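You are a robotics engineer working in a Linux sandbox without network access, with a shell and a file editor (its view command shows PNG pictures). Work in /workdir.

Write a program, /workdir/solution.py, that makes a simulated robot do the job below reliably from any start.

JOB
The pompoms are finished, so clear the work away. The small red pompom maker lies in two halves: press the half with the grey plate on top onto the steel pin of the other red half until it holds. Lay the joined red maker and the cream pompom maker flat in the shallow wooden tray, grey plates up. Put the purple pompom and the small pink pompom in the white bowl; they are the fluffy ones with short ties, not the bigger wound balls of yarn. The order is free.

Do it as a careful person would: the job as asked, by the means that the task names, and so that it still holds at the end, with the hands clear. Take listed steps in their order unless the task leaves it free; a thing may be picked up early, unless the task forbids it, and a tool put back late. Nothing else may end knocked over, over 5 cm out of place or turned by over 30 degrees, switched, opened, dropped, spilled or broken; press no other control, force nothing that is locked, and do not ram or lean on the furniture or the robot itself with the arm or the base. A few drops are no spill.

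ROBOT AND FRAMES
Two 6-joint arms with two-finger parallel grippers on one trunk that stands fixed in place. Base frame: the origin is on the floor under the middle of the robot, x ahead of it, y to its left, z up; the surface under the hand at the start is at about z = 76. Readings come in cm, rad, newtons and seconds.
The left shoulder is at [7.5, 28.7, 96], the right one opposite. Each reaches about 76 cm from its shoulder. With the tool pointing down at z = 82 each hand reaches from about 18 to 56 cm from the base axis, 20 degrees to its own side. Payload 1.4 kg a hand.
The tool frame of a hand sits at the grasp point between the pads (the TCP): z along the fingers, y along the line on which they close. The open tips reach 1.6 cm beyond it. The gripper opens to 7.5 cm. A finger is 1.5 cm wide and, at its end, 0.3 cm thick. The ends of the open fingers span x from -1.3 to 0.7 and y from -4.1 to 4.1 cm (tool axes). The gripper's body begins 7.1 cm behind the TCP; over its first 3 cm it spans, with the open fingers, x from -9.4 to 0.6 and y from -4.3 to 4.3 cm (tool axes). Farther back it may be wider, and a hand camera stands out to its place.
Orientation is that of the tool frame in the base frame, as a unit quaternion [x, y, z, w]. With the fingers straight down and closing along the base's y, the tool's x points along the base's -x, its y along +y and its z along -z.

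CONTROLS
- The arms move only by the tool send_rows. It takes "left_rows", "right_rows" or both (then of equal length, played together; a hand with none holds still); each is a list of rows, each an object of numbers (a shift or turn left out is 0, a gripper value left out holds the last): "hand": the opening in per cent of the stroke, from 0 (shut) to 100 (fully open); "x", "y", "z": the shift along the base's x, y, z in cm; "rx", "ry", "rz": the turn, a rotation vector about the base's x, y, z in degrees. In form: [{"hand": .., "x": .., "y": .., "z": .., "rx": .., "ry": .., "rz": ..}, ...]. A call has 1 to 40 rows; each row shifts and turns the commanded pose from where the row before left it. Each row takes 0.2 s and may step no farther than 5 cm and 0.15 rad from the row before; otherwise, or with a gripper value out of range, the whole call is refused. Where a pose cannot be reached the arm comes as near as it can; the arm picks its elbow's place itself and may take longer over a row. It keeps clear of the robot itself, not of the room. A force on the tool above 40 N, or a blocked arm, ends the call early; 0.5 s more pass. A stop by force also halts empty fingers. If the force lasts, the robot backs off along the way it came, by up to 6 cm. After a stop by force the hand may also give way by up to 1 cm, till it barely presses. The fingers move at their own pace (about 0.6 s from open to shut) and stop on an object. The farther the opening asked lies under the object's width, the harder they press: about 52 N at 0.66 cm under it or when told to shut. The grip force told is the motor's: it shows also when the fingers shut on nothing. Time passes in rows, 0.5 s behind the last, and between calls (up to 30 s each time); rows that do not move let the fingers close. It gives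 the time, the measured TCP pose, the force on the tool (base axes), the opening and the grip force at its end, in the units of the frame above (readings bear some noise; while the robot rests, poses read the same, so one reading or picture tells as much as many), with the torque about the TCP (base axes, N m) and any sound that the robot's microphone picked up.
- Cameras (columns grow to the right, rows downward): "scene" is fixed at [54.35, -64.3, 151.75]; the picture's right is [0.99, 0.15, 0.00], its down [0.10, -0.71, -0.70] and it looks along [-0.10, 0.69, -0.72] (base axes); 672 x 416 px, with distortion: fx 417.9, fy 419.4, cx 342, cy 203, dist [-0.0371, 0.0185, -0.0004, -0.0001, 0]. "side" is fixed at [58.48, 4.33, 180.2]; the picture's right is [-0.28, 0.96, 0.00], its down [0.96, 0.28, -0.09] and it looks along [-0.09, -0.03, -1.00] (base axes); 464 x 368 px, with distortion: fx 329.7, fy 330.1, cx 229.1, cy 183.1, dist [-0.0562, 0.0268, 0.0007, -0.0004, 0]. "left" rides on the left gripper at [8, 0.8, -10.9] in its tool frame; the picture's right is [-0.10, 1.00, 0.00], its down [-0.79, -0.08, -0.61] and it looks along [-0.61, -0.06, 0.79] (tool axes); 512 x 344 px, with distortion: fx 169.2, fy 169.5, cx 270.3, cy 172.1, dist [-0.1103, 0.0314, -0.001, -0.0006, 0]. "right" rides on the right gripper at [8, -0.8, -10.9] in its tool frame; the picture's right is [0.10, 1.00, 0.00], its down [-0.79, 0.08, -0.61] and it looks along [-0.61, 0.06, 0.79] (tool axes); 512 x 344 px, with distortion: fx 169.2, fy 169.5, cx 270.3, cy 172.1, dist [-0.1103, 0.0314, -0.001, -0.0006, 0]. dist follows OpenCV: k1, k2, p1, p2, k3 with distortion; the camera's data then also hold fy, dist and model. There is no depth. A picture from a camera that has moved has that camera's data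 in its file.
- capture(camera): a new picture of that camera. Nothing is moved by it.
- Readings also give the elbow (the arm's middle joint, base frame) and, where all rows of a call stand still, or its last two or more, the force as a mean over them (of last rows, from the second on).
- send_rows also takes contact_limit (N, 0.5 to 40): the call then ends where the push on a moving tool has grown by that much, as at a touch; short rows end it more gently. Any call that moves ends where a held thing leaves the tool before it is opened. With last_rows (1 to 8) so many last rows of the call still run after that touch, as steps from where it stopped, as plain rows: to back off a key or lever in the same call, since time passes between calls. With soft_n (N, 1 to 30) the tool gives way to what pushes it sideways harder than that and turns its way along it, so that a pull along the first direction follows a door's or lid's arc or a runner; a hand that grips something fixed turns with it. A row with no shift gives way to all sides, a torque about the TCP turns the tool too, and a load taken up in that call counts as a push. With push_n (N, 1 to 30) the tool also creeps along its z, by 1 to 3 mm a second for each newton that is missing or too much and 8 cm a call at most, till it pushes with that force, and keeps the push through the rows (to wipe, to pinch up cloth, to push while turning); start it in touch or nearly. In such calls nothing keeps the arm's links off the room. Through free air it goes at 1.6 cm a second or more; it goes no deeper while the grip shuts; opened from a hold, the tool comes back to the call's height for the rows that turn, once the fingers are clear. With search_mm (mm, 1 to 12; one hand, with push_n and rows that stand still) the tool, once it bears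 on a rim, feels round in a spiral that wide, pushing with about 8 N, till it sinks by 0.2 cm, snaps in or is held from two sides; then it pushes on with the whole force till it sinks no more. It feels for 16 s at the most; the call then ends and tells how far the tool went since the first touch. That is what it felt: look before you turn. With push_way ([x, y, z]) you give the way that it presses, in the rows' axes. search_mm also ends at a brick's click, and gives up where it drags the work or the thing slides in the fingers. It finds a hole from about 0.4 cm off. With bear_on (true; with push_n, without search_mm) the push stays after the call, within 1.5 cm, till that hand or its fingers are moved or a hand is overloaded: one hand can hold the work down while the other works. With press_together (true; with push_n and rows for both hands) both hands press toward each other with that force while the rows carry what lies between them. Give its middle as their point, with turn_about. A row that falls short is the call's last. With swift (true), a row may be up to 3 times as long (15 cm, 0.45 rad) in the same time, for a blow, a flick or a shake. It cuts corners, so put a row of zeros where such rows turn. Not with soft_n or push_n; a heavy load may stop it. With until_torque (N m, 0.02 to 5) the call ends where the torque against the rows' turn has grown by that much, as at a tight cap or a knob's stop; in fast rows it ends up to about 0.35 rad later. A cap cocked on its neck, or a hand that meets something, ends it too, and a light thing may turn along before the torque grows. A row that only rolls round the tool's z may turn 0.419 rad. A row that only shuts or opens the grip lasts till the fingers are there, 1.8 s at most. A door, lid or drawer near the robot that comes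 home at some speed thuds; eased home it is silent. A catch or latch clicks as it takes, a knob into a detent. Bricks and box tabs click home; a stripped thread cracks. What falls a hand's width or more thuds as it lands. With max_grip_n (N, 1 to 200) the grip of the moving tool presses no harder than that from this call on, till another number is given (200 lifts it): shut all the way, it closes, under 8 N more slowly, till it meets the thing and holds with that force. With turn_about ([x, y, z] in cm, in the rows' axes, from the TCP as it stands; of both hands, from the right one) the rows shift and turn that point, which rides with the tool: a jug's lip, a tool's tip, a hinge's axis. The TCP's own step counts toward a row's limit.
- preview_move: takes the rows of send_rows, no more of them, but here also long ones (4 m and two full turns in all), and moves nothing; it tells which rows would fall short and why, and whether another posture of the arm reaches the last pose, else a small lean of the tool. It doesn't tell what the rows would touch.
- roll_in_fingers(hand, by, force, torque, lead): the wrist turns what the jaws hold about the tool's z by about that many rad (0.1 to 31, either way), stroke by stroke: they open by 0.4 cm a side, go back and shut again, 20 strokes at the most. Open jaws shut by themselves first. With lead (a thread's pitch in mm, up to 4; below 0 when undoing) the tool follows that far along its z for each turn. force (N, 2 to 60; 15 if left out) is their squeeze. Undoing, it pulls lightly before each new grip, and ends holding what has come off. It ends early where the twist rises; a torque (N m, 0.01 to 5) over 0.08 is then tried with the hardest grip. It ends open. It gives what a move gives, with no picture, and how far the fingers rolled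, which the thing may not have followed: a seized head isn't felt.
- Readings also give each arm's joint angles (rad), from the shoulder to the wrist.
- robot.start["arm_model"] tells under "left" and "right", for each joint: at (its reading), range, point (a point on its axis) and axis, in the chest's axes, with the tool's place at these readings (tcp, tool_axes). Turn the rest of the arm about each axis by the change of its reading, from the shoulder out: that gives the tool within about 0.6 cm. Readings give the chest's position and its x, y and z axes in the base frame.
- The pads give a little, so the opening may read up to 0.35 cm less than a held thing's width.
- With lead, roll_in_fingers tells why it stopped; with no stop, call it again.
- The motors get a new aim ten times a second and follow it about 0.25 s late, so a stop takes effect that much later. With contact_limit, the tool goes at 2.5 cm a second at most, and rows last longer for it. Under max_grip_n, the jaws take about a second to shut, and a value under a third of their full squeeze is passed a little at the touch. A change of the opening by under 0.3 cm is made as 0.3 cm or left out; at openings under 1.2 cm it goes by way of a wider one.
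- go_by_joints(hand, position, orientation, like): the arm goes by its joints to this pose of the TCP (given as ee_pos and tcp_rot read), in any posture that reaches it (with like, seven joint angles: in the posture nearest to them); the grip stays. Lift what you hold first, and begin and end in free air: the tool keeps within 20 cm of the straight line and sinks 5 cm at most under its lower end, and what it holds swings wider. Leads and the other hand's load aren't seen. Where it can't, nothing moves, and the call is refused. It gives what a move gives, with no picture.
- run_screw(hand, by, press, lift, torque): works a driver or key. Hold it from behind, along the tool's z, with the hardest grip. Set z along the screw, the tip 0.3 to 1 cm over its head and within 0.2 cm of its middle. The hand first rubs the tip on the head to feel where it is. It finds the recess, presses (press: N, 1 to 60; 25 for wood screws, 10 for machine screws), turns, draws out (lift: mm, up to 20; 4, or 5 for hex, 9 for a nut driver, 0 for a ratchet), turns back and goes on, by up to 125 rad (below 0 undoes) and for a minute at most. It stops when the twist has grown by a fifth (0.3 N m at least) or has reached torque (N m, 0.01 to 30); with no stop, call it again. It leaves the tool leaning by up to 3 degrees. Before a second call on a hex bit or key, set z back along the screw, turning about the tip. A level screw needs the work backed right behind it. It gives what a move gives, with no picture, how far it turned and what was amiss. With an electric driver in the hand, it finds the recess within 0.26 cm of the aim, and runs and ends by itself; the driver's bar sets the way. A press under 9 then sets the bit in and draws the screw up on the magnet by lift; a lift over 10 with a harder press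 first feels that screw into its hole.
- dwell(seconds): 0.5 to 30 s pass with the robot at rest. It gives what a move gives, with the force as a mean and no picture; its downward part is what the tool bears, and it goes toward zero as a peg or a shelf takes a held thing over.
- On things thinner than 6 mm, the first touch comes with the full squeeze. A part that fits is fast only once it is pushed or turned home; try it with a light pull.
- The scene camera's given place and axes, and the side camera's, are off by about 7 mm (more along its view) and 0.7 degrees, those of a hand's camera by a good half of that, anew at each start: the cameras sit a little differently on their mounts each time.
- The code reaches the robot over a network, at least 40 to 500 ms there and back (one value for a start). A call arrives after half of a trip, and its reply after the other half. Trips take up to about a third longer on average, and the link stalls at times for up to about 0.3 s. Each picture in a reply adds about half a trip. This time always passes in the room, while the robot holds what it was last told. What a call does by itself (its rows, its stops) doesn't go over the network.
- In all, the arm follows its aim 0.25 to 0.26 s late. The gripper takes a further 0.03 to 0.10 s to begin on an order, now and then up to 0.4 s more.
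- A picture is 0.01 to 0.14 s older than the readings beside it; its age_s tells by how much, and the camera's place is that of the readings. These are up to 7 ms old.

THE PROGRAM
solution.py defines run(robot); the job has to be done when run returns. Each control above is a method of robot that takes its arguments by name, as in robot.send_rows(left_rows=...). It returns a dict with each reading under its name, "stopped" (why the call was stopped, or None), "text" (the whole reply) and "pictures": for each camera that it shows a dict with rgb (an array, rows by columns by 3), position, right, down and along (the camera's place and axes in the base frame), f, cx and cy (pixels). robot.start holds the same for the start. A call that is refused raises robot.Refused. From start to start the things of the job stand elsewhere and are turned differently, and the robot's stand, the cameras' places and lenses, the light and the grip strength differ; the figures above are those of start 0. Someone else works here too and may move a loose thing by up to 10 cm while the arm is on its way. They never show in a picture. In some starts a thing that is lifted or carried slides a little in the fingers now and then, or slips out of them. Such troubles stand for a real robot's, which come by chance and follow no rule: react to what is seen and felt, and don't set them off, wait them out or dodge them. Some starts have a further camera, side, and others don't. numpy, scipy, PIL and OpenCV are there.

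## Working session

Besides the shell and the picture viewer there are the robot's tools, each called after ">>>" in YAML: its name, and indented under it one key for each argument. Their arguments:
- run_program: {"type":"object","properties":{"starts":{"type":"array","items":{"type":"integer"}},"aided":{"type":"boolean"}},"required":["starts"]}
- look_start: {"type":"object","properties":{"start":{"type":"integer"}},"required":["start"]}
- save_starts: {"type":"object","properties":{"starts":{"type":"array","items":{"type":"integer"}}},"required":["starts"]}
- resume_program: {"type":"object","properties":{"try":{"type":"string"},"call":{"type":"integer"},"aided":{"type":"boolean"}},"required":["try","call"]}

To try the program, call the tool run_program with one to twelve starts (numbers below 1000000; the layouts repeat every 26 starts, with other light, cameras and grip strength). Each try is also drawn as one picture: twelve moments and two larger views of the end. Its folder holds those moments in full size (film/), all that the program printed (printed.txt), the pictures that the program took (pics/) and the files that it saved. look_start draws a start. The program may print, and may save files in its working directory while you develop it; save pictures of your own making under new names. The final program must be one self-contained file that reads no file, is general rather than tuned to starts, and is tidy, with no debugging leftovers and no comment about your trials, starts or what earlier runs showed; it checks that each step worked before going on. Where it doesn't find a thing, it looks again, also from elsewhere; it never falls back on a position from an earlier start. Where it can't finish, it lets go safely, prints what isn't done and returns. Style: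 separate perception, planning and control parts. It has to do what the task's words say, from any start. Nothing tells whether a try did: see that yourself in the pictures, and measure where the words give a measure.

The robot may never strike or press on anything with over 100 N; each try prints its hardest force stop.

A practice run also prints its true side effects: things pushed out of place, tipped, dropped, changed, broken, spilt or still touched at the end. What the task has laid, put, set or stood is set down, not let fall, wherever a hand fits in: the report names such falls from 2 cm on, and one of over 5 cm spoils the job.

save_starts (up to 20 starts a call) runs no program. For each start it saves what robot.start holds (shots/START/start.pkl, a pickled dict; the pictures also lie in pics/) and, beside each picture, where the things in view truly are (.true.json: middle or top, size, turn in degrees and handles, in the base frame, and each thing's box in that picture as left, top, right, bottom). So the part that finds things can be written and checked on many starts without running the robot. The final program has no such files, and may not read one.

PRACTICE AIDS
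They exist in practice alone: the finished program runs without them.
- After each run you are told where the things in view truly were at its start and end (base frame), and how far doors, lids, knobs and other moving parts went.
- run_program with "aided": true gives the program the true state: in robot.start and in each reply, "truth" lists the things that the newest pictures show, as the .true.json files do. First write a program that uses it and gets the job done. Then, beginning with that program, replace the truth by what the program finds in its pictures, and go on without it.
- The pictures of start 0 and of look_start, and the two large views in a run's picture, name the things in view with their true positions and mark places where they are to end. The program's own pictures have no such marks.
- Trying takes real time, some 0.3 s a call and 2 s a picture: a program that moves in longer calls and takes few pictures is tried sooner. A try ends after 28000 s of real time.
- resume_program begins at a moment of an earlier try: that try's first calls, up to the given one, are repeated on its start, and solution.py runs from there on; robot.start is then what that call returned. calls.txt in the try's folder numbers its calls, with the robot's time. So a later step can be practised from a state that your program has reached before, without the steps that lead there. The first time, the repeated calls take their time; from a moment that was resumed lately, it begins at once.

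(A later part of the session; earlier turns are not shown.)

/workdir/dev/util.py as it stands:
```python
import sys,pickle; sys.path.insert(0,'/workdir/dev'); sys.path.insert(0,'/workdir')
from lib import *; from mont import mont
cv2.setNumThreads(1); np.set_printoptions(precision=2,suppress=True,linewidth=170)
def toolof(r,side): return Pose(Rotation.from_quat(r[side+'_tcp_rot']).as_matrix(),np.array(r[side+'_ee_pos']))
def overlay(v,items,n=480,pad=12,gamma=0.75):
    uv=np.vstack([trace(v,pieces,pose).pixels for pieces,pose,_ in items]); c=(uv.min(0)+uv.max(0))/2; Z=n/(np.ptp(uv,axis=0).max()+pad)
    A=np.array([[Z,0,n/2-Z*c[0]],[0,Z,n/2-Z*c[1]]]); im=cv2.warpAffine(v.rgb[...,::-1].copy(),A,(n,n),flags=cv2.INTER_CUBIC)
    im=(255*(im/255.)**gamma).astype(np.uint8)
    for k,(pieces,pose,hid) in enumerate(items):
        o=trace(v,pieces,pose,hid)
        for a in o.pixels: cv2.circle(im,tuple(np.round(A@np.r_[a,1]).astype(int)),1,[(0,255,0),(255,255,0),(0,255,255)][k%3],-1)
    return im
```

```bash
cd /workdir && cat src/e_control.py; cat dev/trace.py dev/show.py dev/ed.py dev/build.sh
```

```text
# ========================================================================================================= control

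class Setback(Exception):
    """A step has not worked out, so the job has to look again and try anew."""


class OutOfReach(Setback):
    """The arm has not got as far as it was told to."""


def steps_between(start, goal, stride):
    shift, turn = goal.pos - start.pos, rotation_vector(goal.rot @ start.rot.T)
    count = 1 + int(max(length(shift) / stride, length(turn) / 0.13))
    return [start.turned(rotation(turn * step / count)).shifted(shift * step / count) for step in range(1, count + 1)]


def row_between(start, goal):
    step = np.r_[goal.pos - start.pos, np.degrees(rotation_vector(goal.rot @ start.rot.T))]
    return dict(zip(("x", "y", "z", "rx", "ry", "rz"), step.tolist()))


class Arm:
    """One arm. Its joints are soft, so it is steered by its readings; its camera shows how far these are tilted.

    The aim is the commanded pose as the robot has it. Pose and command are turned by the skew that the camera shows.
    """

    def __init__(self, robot, side):
        self.robot, self.side = robot, side
        self.reach = Reach(robot.start, side)
        self.reading = robot.start
        self.skew = np.eye(3)
        self.aim = self.pose
        picture = robot.start["pictures"].get(side) or self.picture()
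        self.mount = find_mount(picture, self.pose, self.opening)
        self.wood = View(picture, self.pose @ self.mount, self.pose, self.opening).wood
        self.rest = self.reach.pose(24.0, 0.75 * np.sign(self.reach.base[1]), TABLE_Z + 22, 0.3)
        self.load, self.hold = None, None

    @property
    def pose(self):
        rot = Rotation.from_quat(self.reading[f"{self.side}_tcp_rot"]).as_matrix()
        return Pose(self.skew @ rot, np.array(self.reading[f"{self.side}_ee_pos"], float))

    @property
    def command(self):
        return self.aim.turned(self.skew)

    @property
    def lag(self):
        return self.pose.pos - self.aim.pos

    @property
    def opening(self):
        return self.reading[f"{self.side}_grip_width"]

    @property
    def force(self):
        return np.array(self.reading[f"{self.side}_contact_force"], float)

    @property
    def load_pose(self):
        return self.pose @ self.hold.inverse()

    @property
    def forward(self):
        """The level direction in which the camera looks."""
        return np.cross(self.pose.rot[:, 1], UP)

    def picture(self):
        return self.robot.capture(camera=self.side)["pictures"][self.side]

    def look(self):
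        return View(self.picture(), self.pose @ self.mount, self.pose, self.opening, self.wood)

    def level(self, turn):
        """Take the tool to be turned so much from where it was thought to be."""
        self.skew = turn @ self.skew

    def send(self, rows, **options):
        try:
            self.reading = self.robot.send_rows(**{f"{self.side}_rows": rows}, **options)
        except self.robot.Refused as refusal:
            raise Setback(f"a move of the {self.side} arm was refused: {refusal}") from refusal
        if self.reading["stopped"]:
            self.aim = self.pose.turned(self.skew.T)
            raise Setback(f"the {self.side} arm was stopped: {self.reading['stopped']}")
        if "out of reach" in self.reading["text"]:
            self.aim_anew()
            raise OutOfReach(f"the {self.side} arm has fallen short")

    def aim_anew(self):
        """After a row has fallen short, the commanded pose is not known. Set it to where the hand is."""
        self.aim = self.pose.turned(self.skew.T)
        position, orientation, joints = (self.reading[f"{self.side}_{name}"]
                                         for name in ("ee_pos", "tcp_rot", "joint angles"))
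        with suppress(self.robot.Refused):
            self.reading = self.robot.go_by_joints(hand=self.side, position=position, orientation=orientation,
                                                   like=joints)

    def follow(self, poses, stride):
        aims = [self.aim]
        for pose in poses:
            aims += steps_between(aims[-1], pose.turned(self.skew.T), stride)
        for first in range(0, len(aims) - 1, 40):
            part = aims[first:first + 41]
            self.send([row_between(*pair) for pair in zip(part, part[1:])])
            self.aim = part[-1]

    def nudge(self, shift, turn=(0.0, 0.0, 0.0)):
        self.follow([self.command.turned(rotation(turn)).shifted(shift)], stride=1.2)

    def relax(self):
        """Bring the command to where the hand is, so that it no longer presses on anything."""
        self.follow([self.pose], stride=1.2)

    def miss(self, target):
        return target.pos - self.pose.pos, rotation_vector(target.rot @ self.pose.rot.T)

    def approach(self, target, tolerance=0.25, leeway=0.35):
        """Go to a pose close by in short steps, till the readings agree with it; in height, within the leeway."""
        for _ in range(9 + int(length(target.pos - self.pose.pos))):
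            shift, turn = self.miss(target)
            shift[2] *= abs(shift[2]) > leeway
            if length(shift) < tolerance and length(turn) < 0.02:
                break
            self.nudge(shift * min(0.85, 2.0 / length(shift)), 0.8 * turn)
            if not -4.5 < self.lag[2] < 2.3 or length(self.lag[:2]) > 3.0:
                self.relax()
                raise Setback(f"the {self.side} arm does not follow")

    def rise(self, height):
        goal = self.pose.pos[2] + height
        for _ in range(3):
            if self.pose.pos[2] < goal - 0.3 and self.lag[2] > -3.0:
                shift = (goal - self.pose.pos[2] + max(self.lag[2] + 0.6, 0.0)) * UP
                self.nudge(shift + self.reach.draw_in(self.aim.shifted(shift)))

    def lower(self, target, step=0.3):
        """Sink to the target in short steps that hold the course; tell whether something bore the hand before that."""
        for _ in range(20 + int(2 * length(target.pos - self.pose.pos) / step)):
            shift, turn = self.miss(target)
            if shift[2] > -0.05:
                return False
            if self.lag[2] > 1.6:
                break
            steering = 0.5 * (self.lag[2] < 0.9)
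            down = np.clip(-shift[2], 0.15, step) + 0.4 * max(-self.lag[2], 0.0)
            self.nudge(np.r_[steering * shift[:2].clip(-0.4, 0.4), -down], steering * turn)
        return True

    def press_down(self, most):
        """Press harder step by step, on the spot, till something snaps or the force is reached; then ease off."""
        spot, snapped = self.pose, False
        with suppress(Setback):
            while not snapped and length(self.force) < most and self.lag[2] < 12:
                shift, turn = self.miss(spot)
                self.nudge(np.r_[0.7 * shift[:2], -0.5], 0.7 * turn)
                snapped = "snap" in self.reading["text"]
        self.relax()
        return snapped

    def travel(self, goal, world):
        """Swing over to the goal, clear of all things; with a load no higher than that takes."""
        self.skew = np.eye(3)
        points = hand_points(self.opening)
        if self.load:
            points = np.vstack([points, self.hold.inverse()(body_points(self.load))])
        route = plan_route(self.reach, self.pose, goal, points, without(world, self.load), 2.3 if self.load else 4.0)
        self.follow(route, stride=2.2 if self.load else 4.0)

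    def park(self, world):
        if apart(self.pose, self.rest) > 4:
            self.travel(self.rest, world)

    def open(self, width=FULL_OPENING):
        self.load, self.hold = None, None
        if self.opening < width - 0.2:
            self.send([{"hand": 100 * width / FULL_OPENING}], max_grip_n=200)

    def shut(self, force):
        self.send([{"hand": 0}, {"x": 0.0}, {"x": 0.0}], max_grip_n=force)


# ---------------------------------------------------------------- dev tracing
import pickle, time, traceback, sys
np.set_printoptions(precision=2, suppress=True, linewidth=200)
LOG = []; TRUTH = {}; CALLS = [0]; TRACE = open('trace.txt', 'w')
def say(*a): print(*a, file=TRACE, flush=True)
def _truth(r):
    for t in r.get('truth') or []:
        n = t['name']; k = None
        if n == 'pompom maker' and t['size'][0] < 8: k = 'pin'
        elif n == 'pompom maker half' and t['size'][0] < 8: k = 'half'
        elif n == 'pompom maker half' and t['size'][0] < 10.5: k = 'cream'
        elif n == 'wooden tray' and 'centre' in t: k = 'tray'
        elif n == 'bowl': k = 'bowl'
        elif n == 'pompom':
            c = np.array(t['corners']); k = 'purple' if np.linalg.norm(c[0] - c[2]) > 5.4 else 'pink'
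        if k: TRUTH[k] = t
KEY = {PIN_HALF: 'pin', PLATE_HALF: 'half', RED_MAKER: 'pin', CREAM_MAKER: 'cream', TRAY: 'tray', BOWL: 'bowl', PURPLE_POMPOM: 'purple', PINK_POMPOM: 'pink'}
SHORT = {**KEY, RED_MAKER: 'red'}
def _tp(kind):
    t = TRUTH.get(KEY[kind])
    return np.array(t.get('centre', t.get('top'))) if t else None
def _te(kind, pose):
    t = _tp(kind)
    return '' if t is None else f'err {(pose.pos - t)[:2].round(1)}'
class Spy:
    def __init__(s, robot): s.r = robot; s.start = robot.start; s.Refused = robot.Refused
    def capture(s, camera):
        r = s.r.capture(camera=camera); CALLS[0] += 1; TRUTH.clear() if camera != 'side' else None; _truth(r)
        LOG.append(dict(call=CALLS[0], camera=camera, picture=r['pictures'][camera], truth=dict(TRUTH))); return r
    def send_rows(s, **kw):
        r = s.r.send_rows(**kw); CALLS[0] += 1
        extra = [l for l in r['text'].split('\n') if l and not l.startswith(('left_', 'right_', 'chest', 'time_s', 'left joints', 'right joints', 'truth', 'stops so far'))]
        if extra: say(f'   #{CALLS[0]} TEXT', [e[:260] for e in extra])
        return r
    def go_by_joints(s, **kw):
        try: r = s.r.go_by_joints(**kw)
        except Exception as e: say('   GO REFUSED', str(e)[:200]); raise
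        CALLS[0] += 1; say(f'   #{CALLS[0]} GO', kw['position'], r[kw['hand'] + '_ee_pos'], r['stopped']); return r
    def __getattr__(s, n): return getattr(s.r, n)
def _wrap(owner, name, after):
    f = getattr(owner, name) if isinstance(owner, type) else owner[name]
    def g(*a, **k):
        out = f(*a, **k); after(out, *a, **k); return out
    setattr(owner, name, g) if isinstance(owner, type) else owner.__setitem__(name, g)
MOVES = open('moves.txt', 'w')
def _sent(arm, what):
    r = arm.reading; s = arm.side
    print(CALLS[0], s[0], what, 'pos', arm.pose.pos, 'lag', arm.lag, np.degrees(rotation_vector(arm.pose.rot @ arm.command.rot.T)).round(1), 'F', r[s + '_contact_force'], 'w', arm.opening, r[s + '_grip_force'], 't', r['time_s'], file=MOVES, flush=True)
def _caller():
    f = sys._getframe(3); n = []
    while f and len(n) < 2:
        if f.f_code.co_name not in ('g', 'nudge', '<lambda>'): n.append(f.f_code.co_name)
        f = f.f_back
    return '<'.join(n)
_wrap(Arm, 'follow', lambda o, arm, p, stride: _sent(arm, _caller()))
_wrap(Arm, 'open', lambda o, arm, *a: _sent(arm, 'open'))
_wrap(Arm, 'look', lambda v, arm: LOG[-1].update(tool=(v.tool.rot, v.tool.pos), mount=(arm.mount.rot, arm.mount.pos), wood=arm.wood, opening=arm.opening, load=arm.load and SHORT[arm.load], hold=arm.hold and (arm.hold.rot, arm.hold.pos), world={SHORT[k]: (p.rot, p.pos) for k, p in JOB[0].world.items()}))
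G = globals(); JOB = []
def _at(): return f'   #{CALLS[0]} p{len(LOG)-1}'
def _near(o, v, kind, e, *a):
    if sys._getframe(3).f_code.co_name == 'sight_neighbours': return
    say(_at(), 'see', SHORT[kind], 'NONE' if o is None else f'{o.score:.2f} s{o.seen_share:.1f} {o.pose.pos} d {(o.pose.pos - e.pos).round(1)} tilt {np.degrees(rotation_vector(o.turn))[:2].round(1)} {_te(kind, o.pose)}')
_wrap(G, 'find_near', _near)
_correct = Scene.correct
def _corr(sc, kind, pose):
    if sys._getframe(1).f_code.co_name == 'sight_neighbours' and length(pose.pos - sc.world[kind].pos) > 1.5: say(_at(), 'nb ', SHORT[kind], f'{pose.pos} d {(pose.pos - sc.world[kind].pos).round(1)} {_te(kind, pose)}')
    _correct(sc, kind, pose)
Scene.correct = _corr
def _hold(o, v, kind, h):
    if o is None or length(o.pos - h.pos) > 0.01: say(_at(), 'hold', SHORT[kind], 'NONE' if o is None else f'{o.inverse().pos} d {o.inverse().pos - h.inverse().pos} turn {np.degrees(rotation_vector(o.rot.T @ h.rot)).round(1)}')
_wrap(G, 'find_hold', _hold)
def _beneath(m, v, pin, plate):
    rel = m.pose.inverse() @ plate; t = (_tp(PLATE_HALF) - _tp(PIN_HALF)) if 'pin' in TRUTH and 'half' in TRUTH else None
    say(_at(), f'beneath {m.score:.2f} rel {m.pose.rot @ rel.pos} tilt {np.degrees(rel.tilt):.1f} toolz {v.tool.pos[2]:.2f} true {t}')
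_wrap(G, 'find_beneath', _beneath)
def _hangs(o, view, pin, plate):
    joined = plate @ Pose.flat(0, 0, -JOINED_LIFT)
    say(_at(), 'hangs', o, 'side %.2f' % share_at(view, view.project(joined(circle(RED_SIZE.ring, 1.4, count=72))), "red", cover(view, PLATE_HALF, plate), unseen=-1), 'table %.2f' % share_at(view, view.project(pin(lathe([(1.2, 1.5), (1.6, 1.5), (2.0, 1.5)]))), "red", cover(view, RED_MAKER, joined), unseen=-1), 'true', (_tp(PLATE_HALF) - _tp(PIN_HALF)) if 'pin' in TRUTH and 'half' in TRUTH else None)
_wrap(G, 'hangs_on', _hangs)
_wrap(G, 'find_in_bowl', lambda o, v, kind, b: say(_at(), 'inbowl', SHORT[kind], o and f'{(o.pos - b.pos).round(1)} {_te(kind, o)}'))
_wrap(Scene, 'survey', lambda o, sc, pics: say(f'#{CALLS[0]} p{len(LOG)-1} SURVEY', ' '.join(f'{SHORT[k]}:' + ('MISSING' if k in o else f'{sc.world[k].pos[:2].round(1)}' + ('' if _tp(k) is None else f'e{length((sc.world[k].pos - _tp(k))[:2]):.1f}')) for k in [TRAY, BOWL] + sc.loose), {n: sc.camera_error(n)[:2].round(1).tolist() for n in pics}))
_wrap(Scene, 'discover', lambda o, sc, v, kind: say(_at(), 'discover', SHORT[kind], o and sc.world[kind].pos))
_wrap(G, 'choose_errand', lambda o, r, w, kind, *b: say('ERRAND', SHORT[kind], o and (SHORT[o.kind], 'relay' if o.taker else 'direct')))
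_wrap(G, 'choose_onward', lambda o, *a: say('ONWARD', 'relay' if o.taker else 'direct'))
_wrap(Job, 'hover_over', lambda o, job, e: say(f'   #{CALLS[0]} grasp', o[0].side, f'lean {np.degrees(np.arccos(-o[1].rot[2, 2])):.0f} az {np.degrees(heading((job.world[e.kind] @ o[1]).rot[:, 1])) - 90:.0f}'))
_wrap(Job, 'carry', lambda o, job, arm, e: say(f'   #{CALLS[0]} place {o.berth.pos} cost {o.cost:.1f} lean {np.degrees(np.arccos(-o.tool.rot[2, 2])):.0f}'))
_wrap(Job, 'thread', lambda o, job, arm: say(f'   #{CALLS[0]} threaded {o} {(job.world[PIN_HALF].inverse() @ arm.load_pose).pos}'))
_wrap(Job, 'check', lambda o, job, *k: say(f'   #{CALLS[0]} CHECK', [SHORT[x] for x in k], o))
_wrap(Arm, 'shut', lambda o, arm, f: say(f'   #{CALLS[0]} shut w {arm.opening} F {arm.reading[arm.side + "_grip_force"]}'))
_wrap(Arm, 'lower', lambda o, arm, t, **k: (o or length(arm.pose.pos - t.pos) > 0.35) and say(f'   #{CALLS[0]} lowered, borne {o} off {arm.pose.pos - t.pos} lag {arm.lag[2]:.1f}'))
_wrap(Arm, 'press_down', lambda o, arm, f: say(f'   #{CALLS[0]} pressed snap={o} z {arm.pose.pos[2]}'))
_wrap(Job, '__init__', lambda o, job, r: JOB.append(job))
_si = Setback.__init__
def _setback(self, *a): _si(self, *a); say(f'   #{CALLS[0]} SETBACK', *a)
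Setback.__init__ = _setback
_run = run
def run(robot):
    t0 = time.process_time()
    try: _run(Spy(robot))
    except Exception: traceback.print_exc(file=sys.stdout)
    finally: pickle.dump(LOG, open('log.pkl', 'wb')); print('calls', CALLS[0], 'pictures', len(LOG), 'time', max(a.reading['time_s'] for a in JOB[0].arms.values()) if JOB else 0, 'cpu %.0f' % (time.process_time() - t0))
"""show.py run idx... : raw pictures (upright) side by side"""
from util import *
import glob
def load(run): return pickle.load(open(glob.glob(f'/workdir/runs/{run}*/log.pkl')[0],'rb'))
KINDS={'pin':PIN_HALF,'half':PLATE_HALF,'red':RED_MAKER,'cream':CREAM_MAKER,'tray':TRAY,'bowl':BOWL,'purple':PURPLE_POMPOM,'pink':PINK_POMPOM}
def viewof(e): return View(e['picture'],Pose(*e['tool'])@Pose(*e['mount']),Pose(*e['tool']),e['opening'],e.get('wood')) if 'tool' in e else View(e['picture'],camera_pose(e['picture']))
if __name__=='__main__':
    L=load(sys.argv[1]); ims=[]
    for i in map(int,sys.argv[2:]):
        im=L[i]['picture']['rgb'][...,::-1].copy(); im=cv2.resize(im,(768,516),interpolation=cv2.INTER_CUBIC); cv2.putText(im,f'p{i}',(5,20),0,0.7,(0,255,0),2); ims.append(im)
    while len(ims)%2: ims.append(np.zeros_like(ims[0]))
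    cv2.imwrite('/workdir/v/s.png',np.vstack([np.hstack(ims[k:k+2]) for k in range(0,len(ims),2)]))
def sub(path, old, new, count=1):
    path='/workdir/'+path; s=open(path).read(); assert old in s, (path, old[:70]); open(path,'w').write(s.replace(old,new,count))
def between(path, start, end, new):
    """replace from start marker up to (not including) end marker; end None = end of file"""
    path='/workdir/'+path; s=open(path).read(); a=s.index(start); b=len(s) if end is None else s.index(end,a+1); open(path,'w').write(s[:a]+new+s[b:])
#!/bin/bash
# build.sh [extra files]: solution.py = sources + extras
cd /workdir
cat src/[a-z]_*.py > dev/lib.py
cat dev/lib.py "$@" > solution.py
```

```bash
cd /workdir && cat src/f_job.py
```

```text
# ========================================================================================================= the job

MAKER_GRIP, POMPOM_GRIP, PRESS = 40.0, 8.0, 34.0
EMPTY_OPENING = 0.3
MOST_ATTEMPTS = 9


def is_near(pose, other):
    return length(pose.pos - other.pos) < 3.0 and length(rotation_vector(pose.rot @ other.rot.T)) < 0.3


class Job:
    def __init__(self, robot):
        self.robot = robot
        self.arms = {side: Arm(robot, side) for side in SIDES}
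        self.reaches = {side: arm.reach for side, arm in self.arms.items()}
        self.cameras = [name for name in ("scene", "side") if name in robot.start["pictures"]]
        self.scene = Scene([reach.base for reach in self.reaches.values()])
        self.world = self.scene.world
        self.attempts = Counter()
        self.grasp, self.shunned = None, []

    def use(self, side):
        """The arm of this side, with the other one out of its way."""
        for other in SIDES:
            if other != side:
                self.arms[other].park(self.world)
        return self.arms.get(side)

    # ---- looking

    def survey(self, needed):
        """Look over the table with the arms out of the way; seek with the hands what is needed and does not show."""
        self.use(None)
        missing = self.scene.survey({name: self.robot.capture(camera=name)["pictures"][name] for name in self.cameras})
        for kind in needed:
            if kind in missing:
                self.seek(kind)

    def visit(self, place):
        side, tool = plan_look(self.reaches, self.world, place)
        arm = self.use(side)
        arm.travel(tool, self.world)
        return arm

    def seek(self, kind):
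        """Look for a thing in its home, where it last was, and then all over the table."""
        if kind in HOMES and self.check(kind):
            return
        for place in ([self.world[kind].pos] if kind in self.world else []) + LOOKOUTS:
            if self.scene.discover(self.visit(place).look(), kind):
                return
        if kind is not PIN_HALF:
            raise Setback(f"the {kind.name} is not to be seen")
        self.scene.place(PIN_HALF, self.world[PLATE_HALF])

    def watch(self, arm):
        """A picture from the hand, in which any load is checked, and the parts of it that the load hides."""
        view, kind = arm.look(), arm.load
        if not kind:
            return view, ()
        hold = find_hold(view, kind, arm.hold) if kind.form == "maker" else arm.hold
        if hold is None or arm.opening < EMPTY_OPENING:
            raise Setback(f"the {kind.name} is not in the hand")
        arm.hold = hold
        return view, cover(view, kind, arm.load_pose)

    def inspect(self, arm, kind):
        """Find the thing from close by, level the hand by it, and correct the places of its neighbours."""
        view, hidden = self.watch(arm)
        sighting = self.scene.sight(view, kind, hidden)
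        if sighting is None:
            self.scene.doubt(kind)
            raise Setback(f"the {kind.name} is not where it was seen")
        self.scene.correct(kind, sighting.pose)
        if kind.form != "pompom":
            view.level(sighting.turn)
            arm.level(sighting.turn)
        self.scene.sight_neighbours(view, (kind, arm.load), hidden)
        return view

    def check(self, *kinds):
        """Look down into the home of these things, and tell whether they all lie there as they should."""
        home = HOMES[kinds[0]]
        view = self.inspect(self.visit(self.world[home].pos), home)
        for kind in kinds:
            self.scene.take_stock(view, kind)
        return all(kind in self.scene.stowed for kind in kinds)

    # ---- taking and putting

    def hover_over(self, errand):
        """Bring a hand over the thing, planning anew after each close look till it is where the plan wants it."""
        kind, arm = errand.kind, None
        for _ in range(5):
            transfer = errand.plan(self.reaches, self.world, self.shunned, arm and arm.pose.shifted(-HOVER * UP))
            if transfer.side is None:
                break
            self.grasp = self.world[kind] @ transfer.hold
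            hover = self.grasp.shifted(HOVER * UP)
            if arm is self.arms[transfer.side] and is_near(arm.pose, hover):
                return arm, transfer.hold
            arm = self.use(transfer.side)
            arm.open()
            arm.travel(hover, self.world)
            self.inspect(arm, kind)
        raise Setback(f"there is no good way to take the {kind.name}")

    def take(self, errand):
        kind = errand.kind
        arm, hold = self.hover_over(errand)
        for _ in range(3):
            expected = self.world[kind]
            arm.approach((expected @ hold).shifted((2 * kind.grip_height + 0.5) * UP), leeway=0.5)
            self.inspect(arm, kind)
            if apart(self.world[kind], expected) > 1.8 or abs(wrap(self.world[kind].yaw - expected.yaw)) > 0.3:
                raise Setback(f"the {kind.name} has moved")
            if apart(self.world[kind], expected) < 0.3:
                break
        grasp = self.world[kind] @ hold
        arm.approach(grasp.shifted((arm.pose.pos[2] - grasp.pos[2]) * UP), tolerance=0.2)
        if arm.lower(grasp):
            arm.relax()
        arm.shut(MAKER_GRIP if kind.form == "maker" else POMPOM_GRIP)
        if arm.opening < EMPTY_OPENING or kind.form == "maker" and abs(arm.opening - 2 * kind.radius) > 0.6:
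            raise Setback(f"the fingers have missed the {kind.name}")
        arm.load, arm.hold = kind, self.world[kind].inverse() @ arm.pose
        arm.rise(2.3)
        self.watch(arm)
        return arm

    def carry(self, arm, errand):
        """Bring the load over its berth, planning anew after each close look, and give the placement."""
        for visit in range(5):
            berths = errand.berths(self.world)
            placement = plan_placement(arm.reach, self.world, arm.load, arm.hold, berths, arm.pose if visit else None)
            if placement.tool is None:
                break
            top = self.world[berths.host](berths.host.height * UP)[2] if berths.host else TABLE_Z
            hover = placement.tool.shifted((top + 1.8 - placement.berth.pos[2]) * UP)
            if berths.host is PIN_HALF:
                hover = hover.shifted(3.5 * np.cross(hover.rot[:, 1], UP))
            if visit and is_near(arm.pose, hover):
                return placement
            arm.travel(hover, self.world)
            if berths.host:
                self.inspect(arm, berths.host)
            else:
                self.watch(arm)
        raise Setback(f"there is no good way to put the {arm.load.name} down")

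    def let_go(self, arm):
        kind, pose = arm.load, arm.load_pose
        self.scene.place(kind, Pose.flat(*(pose(kind.middle) - kind.middle), pose.yaw))
        arm.relax()
        arm.open(loose_opening(kind))
        arm.rise(HOVER)
        arm.open()

    def put(self, arm, errand):
        """Set the load down in its berth. A maker is lowered till it is borne, and not left on anything higher."""
        for _ in range(3):
            berth = self.carry(arm, errand)
            tool, hold = berth.tool, arm.hold
            above = tool.shifted((arm.pose.pos[2] - tool.pos[2]) * UP)
            arm.approach(above, tolerance=0.35)
            arm.lower(tool.shifted(1.5 * UP), step=0.8)
            if errand.kind.form == "maker":
                self.watch(arm)
                tool = tool @ hold.inverse() @ arm.hold
            arm.lower(tool.shifted(-1.5 * (errand.kind.form == "maker") * UP))
            if errand.taker or arm.pose.pos[2] < tool.pos[2] + (1.2 if errand.kind.form == "maker" else 2.5):
                return self.let_go(arm)
            arm.rise(above.pos[2] - arm.pose.pos[2])
        raise Setback(f"something is in the way of the {errand.kind.name}")

    # ---- joining

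    def measure_join(self, arm):
        """Where the held half is in the frame of the pin half beneath it; None if that does not show there."""
        view, _ = self.watch(arm)
        match = find_beneath(view, self.world[PIN_HALF], arm.load_pose)
        if match.score < 0.45:
            return None
        self.world[PIN_HALF] = match.pose
        return match.pose.inverse() @ arm.load_pose

    def over_pin(self, arm, height):
        """The tool pose that has the held half in line with the pin half, so high above it."""
        pin = self.world[PIN_HALF]
        yaw = np.pi * round(wrap(arm.load_pose.yaw - pin.yaw) / np.pi)
        return pin @ Pose.flat(0, 0, height, yaw) @ arm.hold

    def thread(self, arm):
        """Lower the held half on to the pin, and tell whether the pin has gone in."""
        arm.approach(self.over_pin(arm, PIN_TOP + 1.5), tolerance=0.2, leeway=0.5)
        arm.lower(self.over_pin(arm, PIN_TOP + 0.4))
        for _ in range(5):
            place = self.measure_join(arm)
            if place is None:
                return False
            if length(place.pos[:2]) < 0.12:
                break
            arm.approach(self.over_pin(arm, PIN_TOP + 0.4), tolerance=0.08, leeway=0.3)
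        arm.lower(self.over_pin(arm, JOINED_LIFT - 1.5), step=0.2)
        return (self.world[PIN_HALF].inverse() @ arm.load_pose).pos[2] < JOINED_LIFT + 0.2

    def holds_on(self, arm):
        """Move the lifted half aside, and tell whether the pin half has come along."""
        arm.approach(arm.pose.shifted(3.5 * arm.forward), tolerance=0.5, leeway=0.6)
        view, _ = self.watch(arm)
        return hangs_on(view, self.world[PIN_HALF], arm.load_pose)

    def join(self, arm, errand):
        """Press the held half on to the pin half till they stay together when lifted."""
        for attempts_left in range(4, -1, -1):
            if apart(arm.load_pose, self.world[PIN_HALF]) < 3.0 and self.holds_on(arm):
                break
            if not attempts_left:
                raise Setback("the halves will not join")
            self.carry(arm, errand)
            if self.thread(arm):
                arm.press_down(PRESS)
            arm.rise(2.5)
        arm.load, arm.hold = RED_MAKER, Pose.flat(0, 0, JOINED_LIFT) @ arm.hold
        self.scene.merge_halves(arm.load_pose)

    # ---- the whole

    def advance(self, kind):
        """Take one thing a step on: to its goal, or to where that can be reached from."""
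        self.survey([TRAY, PLATE_HALF, PIN_HALF] if kind is PLATE_HALF else [HOMES[kind], kind])
        if kind in self.scene.stowed or self.scene.seems_home(kind) and self.check(kind):
            return
        errand = choose_errand(self.reaches, self.world, kind, self.scene.bareness, self.shunned)
        if errand is None:
            self.scene.doubt(kind)
            raise Setback(f"the {kind.name} is out of reach")
        arm = self.take(errand)
        if errand.kind is PLATE_HALF and not errand.taker:
            self.join(arm, errand)
            errand = choose_onward(self.reaches, arm.side, self.world, RED_MAKER, arm.hold, self.scene.bareness)
        self.put(arm, errand)
        if not errand.taker and not self.check(errand.kind):
            raise Setback(f"the {errand.kind.name} does not lie in the {HOMES[errand.kind].name}")

    def recover(self, arm):
        """Set down what the hand still holds, and lift it clear."""
        with suppress(Setback):
            if arm.load:
                self.watch(arm)
                self.put(arm, Errand(arm.load, arm.reach, self.scene.bareness))
        with suppress(Setback):
            if arm.load and arm.opening > EMPTY_OPENING:
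                arm.lower(arm.pose.shifted((TABLE_Z - 1.0 - arm.load_pose.pos[2]) * UP), step=0.6)
            if arm.load:
                self.let_go(arm)
        with suppress(Setback):
            arm.relax()
            if arm.pose.pos[2] < TABLE_Z + HOVER:
                arm.open(min(FULL_OPENING, arm.opening + 2.0))
                arm.rise(HOVER)
            arm.open()

    def attempt(self, step, *arguments):
        """Run a step. After a setback, free the hands and shun the grasp that led to it."""
        self.grasp = None
        try:
            step(*arguments)
        except Setback as setback:
            print(f"Looking again: {setback}.")
            self.shunned += [self.grasp] if self.grasp else []
            for arm in self.arms.values():
                self.recover(arm)

    def review(self):
        """Look whether all that was put away still lies there."""
        self.survey([])
        for home in (TRAY, BOWL):
            if self.scene.contents(home):
                self.check(*self.scene.contents(home))

    def open_tasks(self):
        return [kind for kind in self.scene.loose if kind is not PIN_HALF and self.attempts[kind] < MOST_ATTEMPTS]

    def work(self):
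        while self.open_tasks():
            kind = self.open_tasks()[0]
            self.attempts[kind] += 1
            self.attempt(self.advance, kind)
            if not self.open_tasks():
                self.attempt(self.review)
        self.attempt(self.use, None)

    def report(self):
        for kind in self.scene.loose:
            if kind is PLATE_HALF:
                print("Not done: the red halves are not joined and not in the tray.")
            elif kind in HOMES:
                print(f"Not done: the {kind.name} is not in the {HOMES[kind].name}.")
        if not self.scene.loose:
            print("Done: both makers lie in the tray and both pompoms in the bowl.")


def run(robot):
    job = Job(robot)
    job.work()
    job.report()
```

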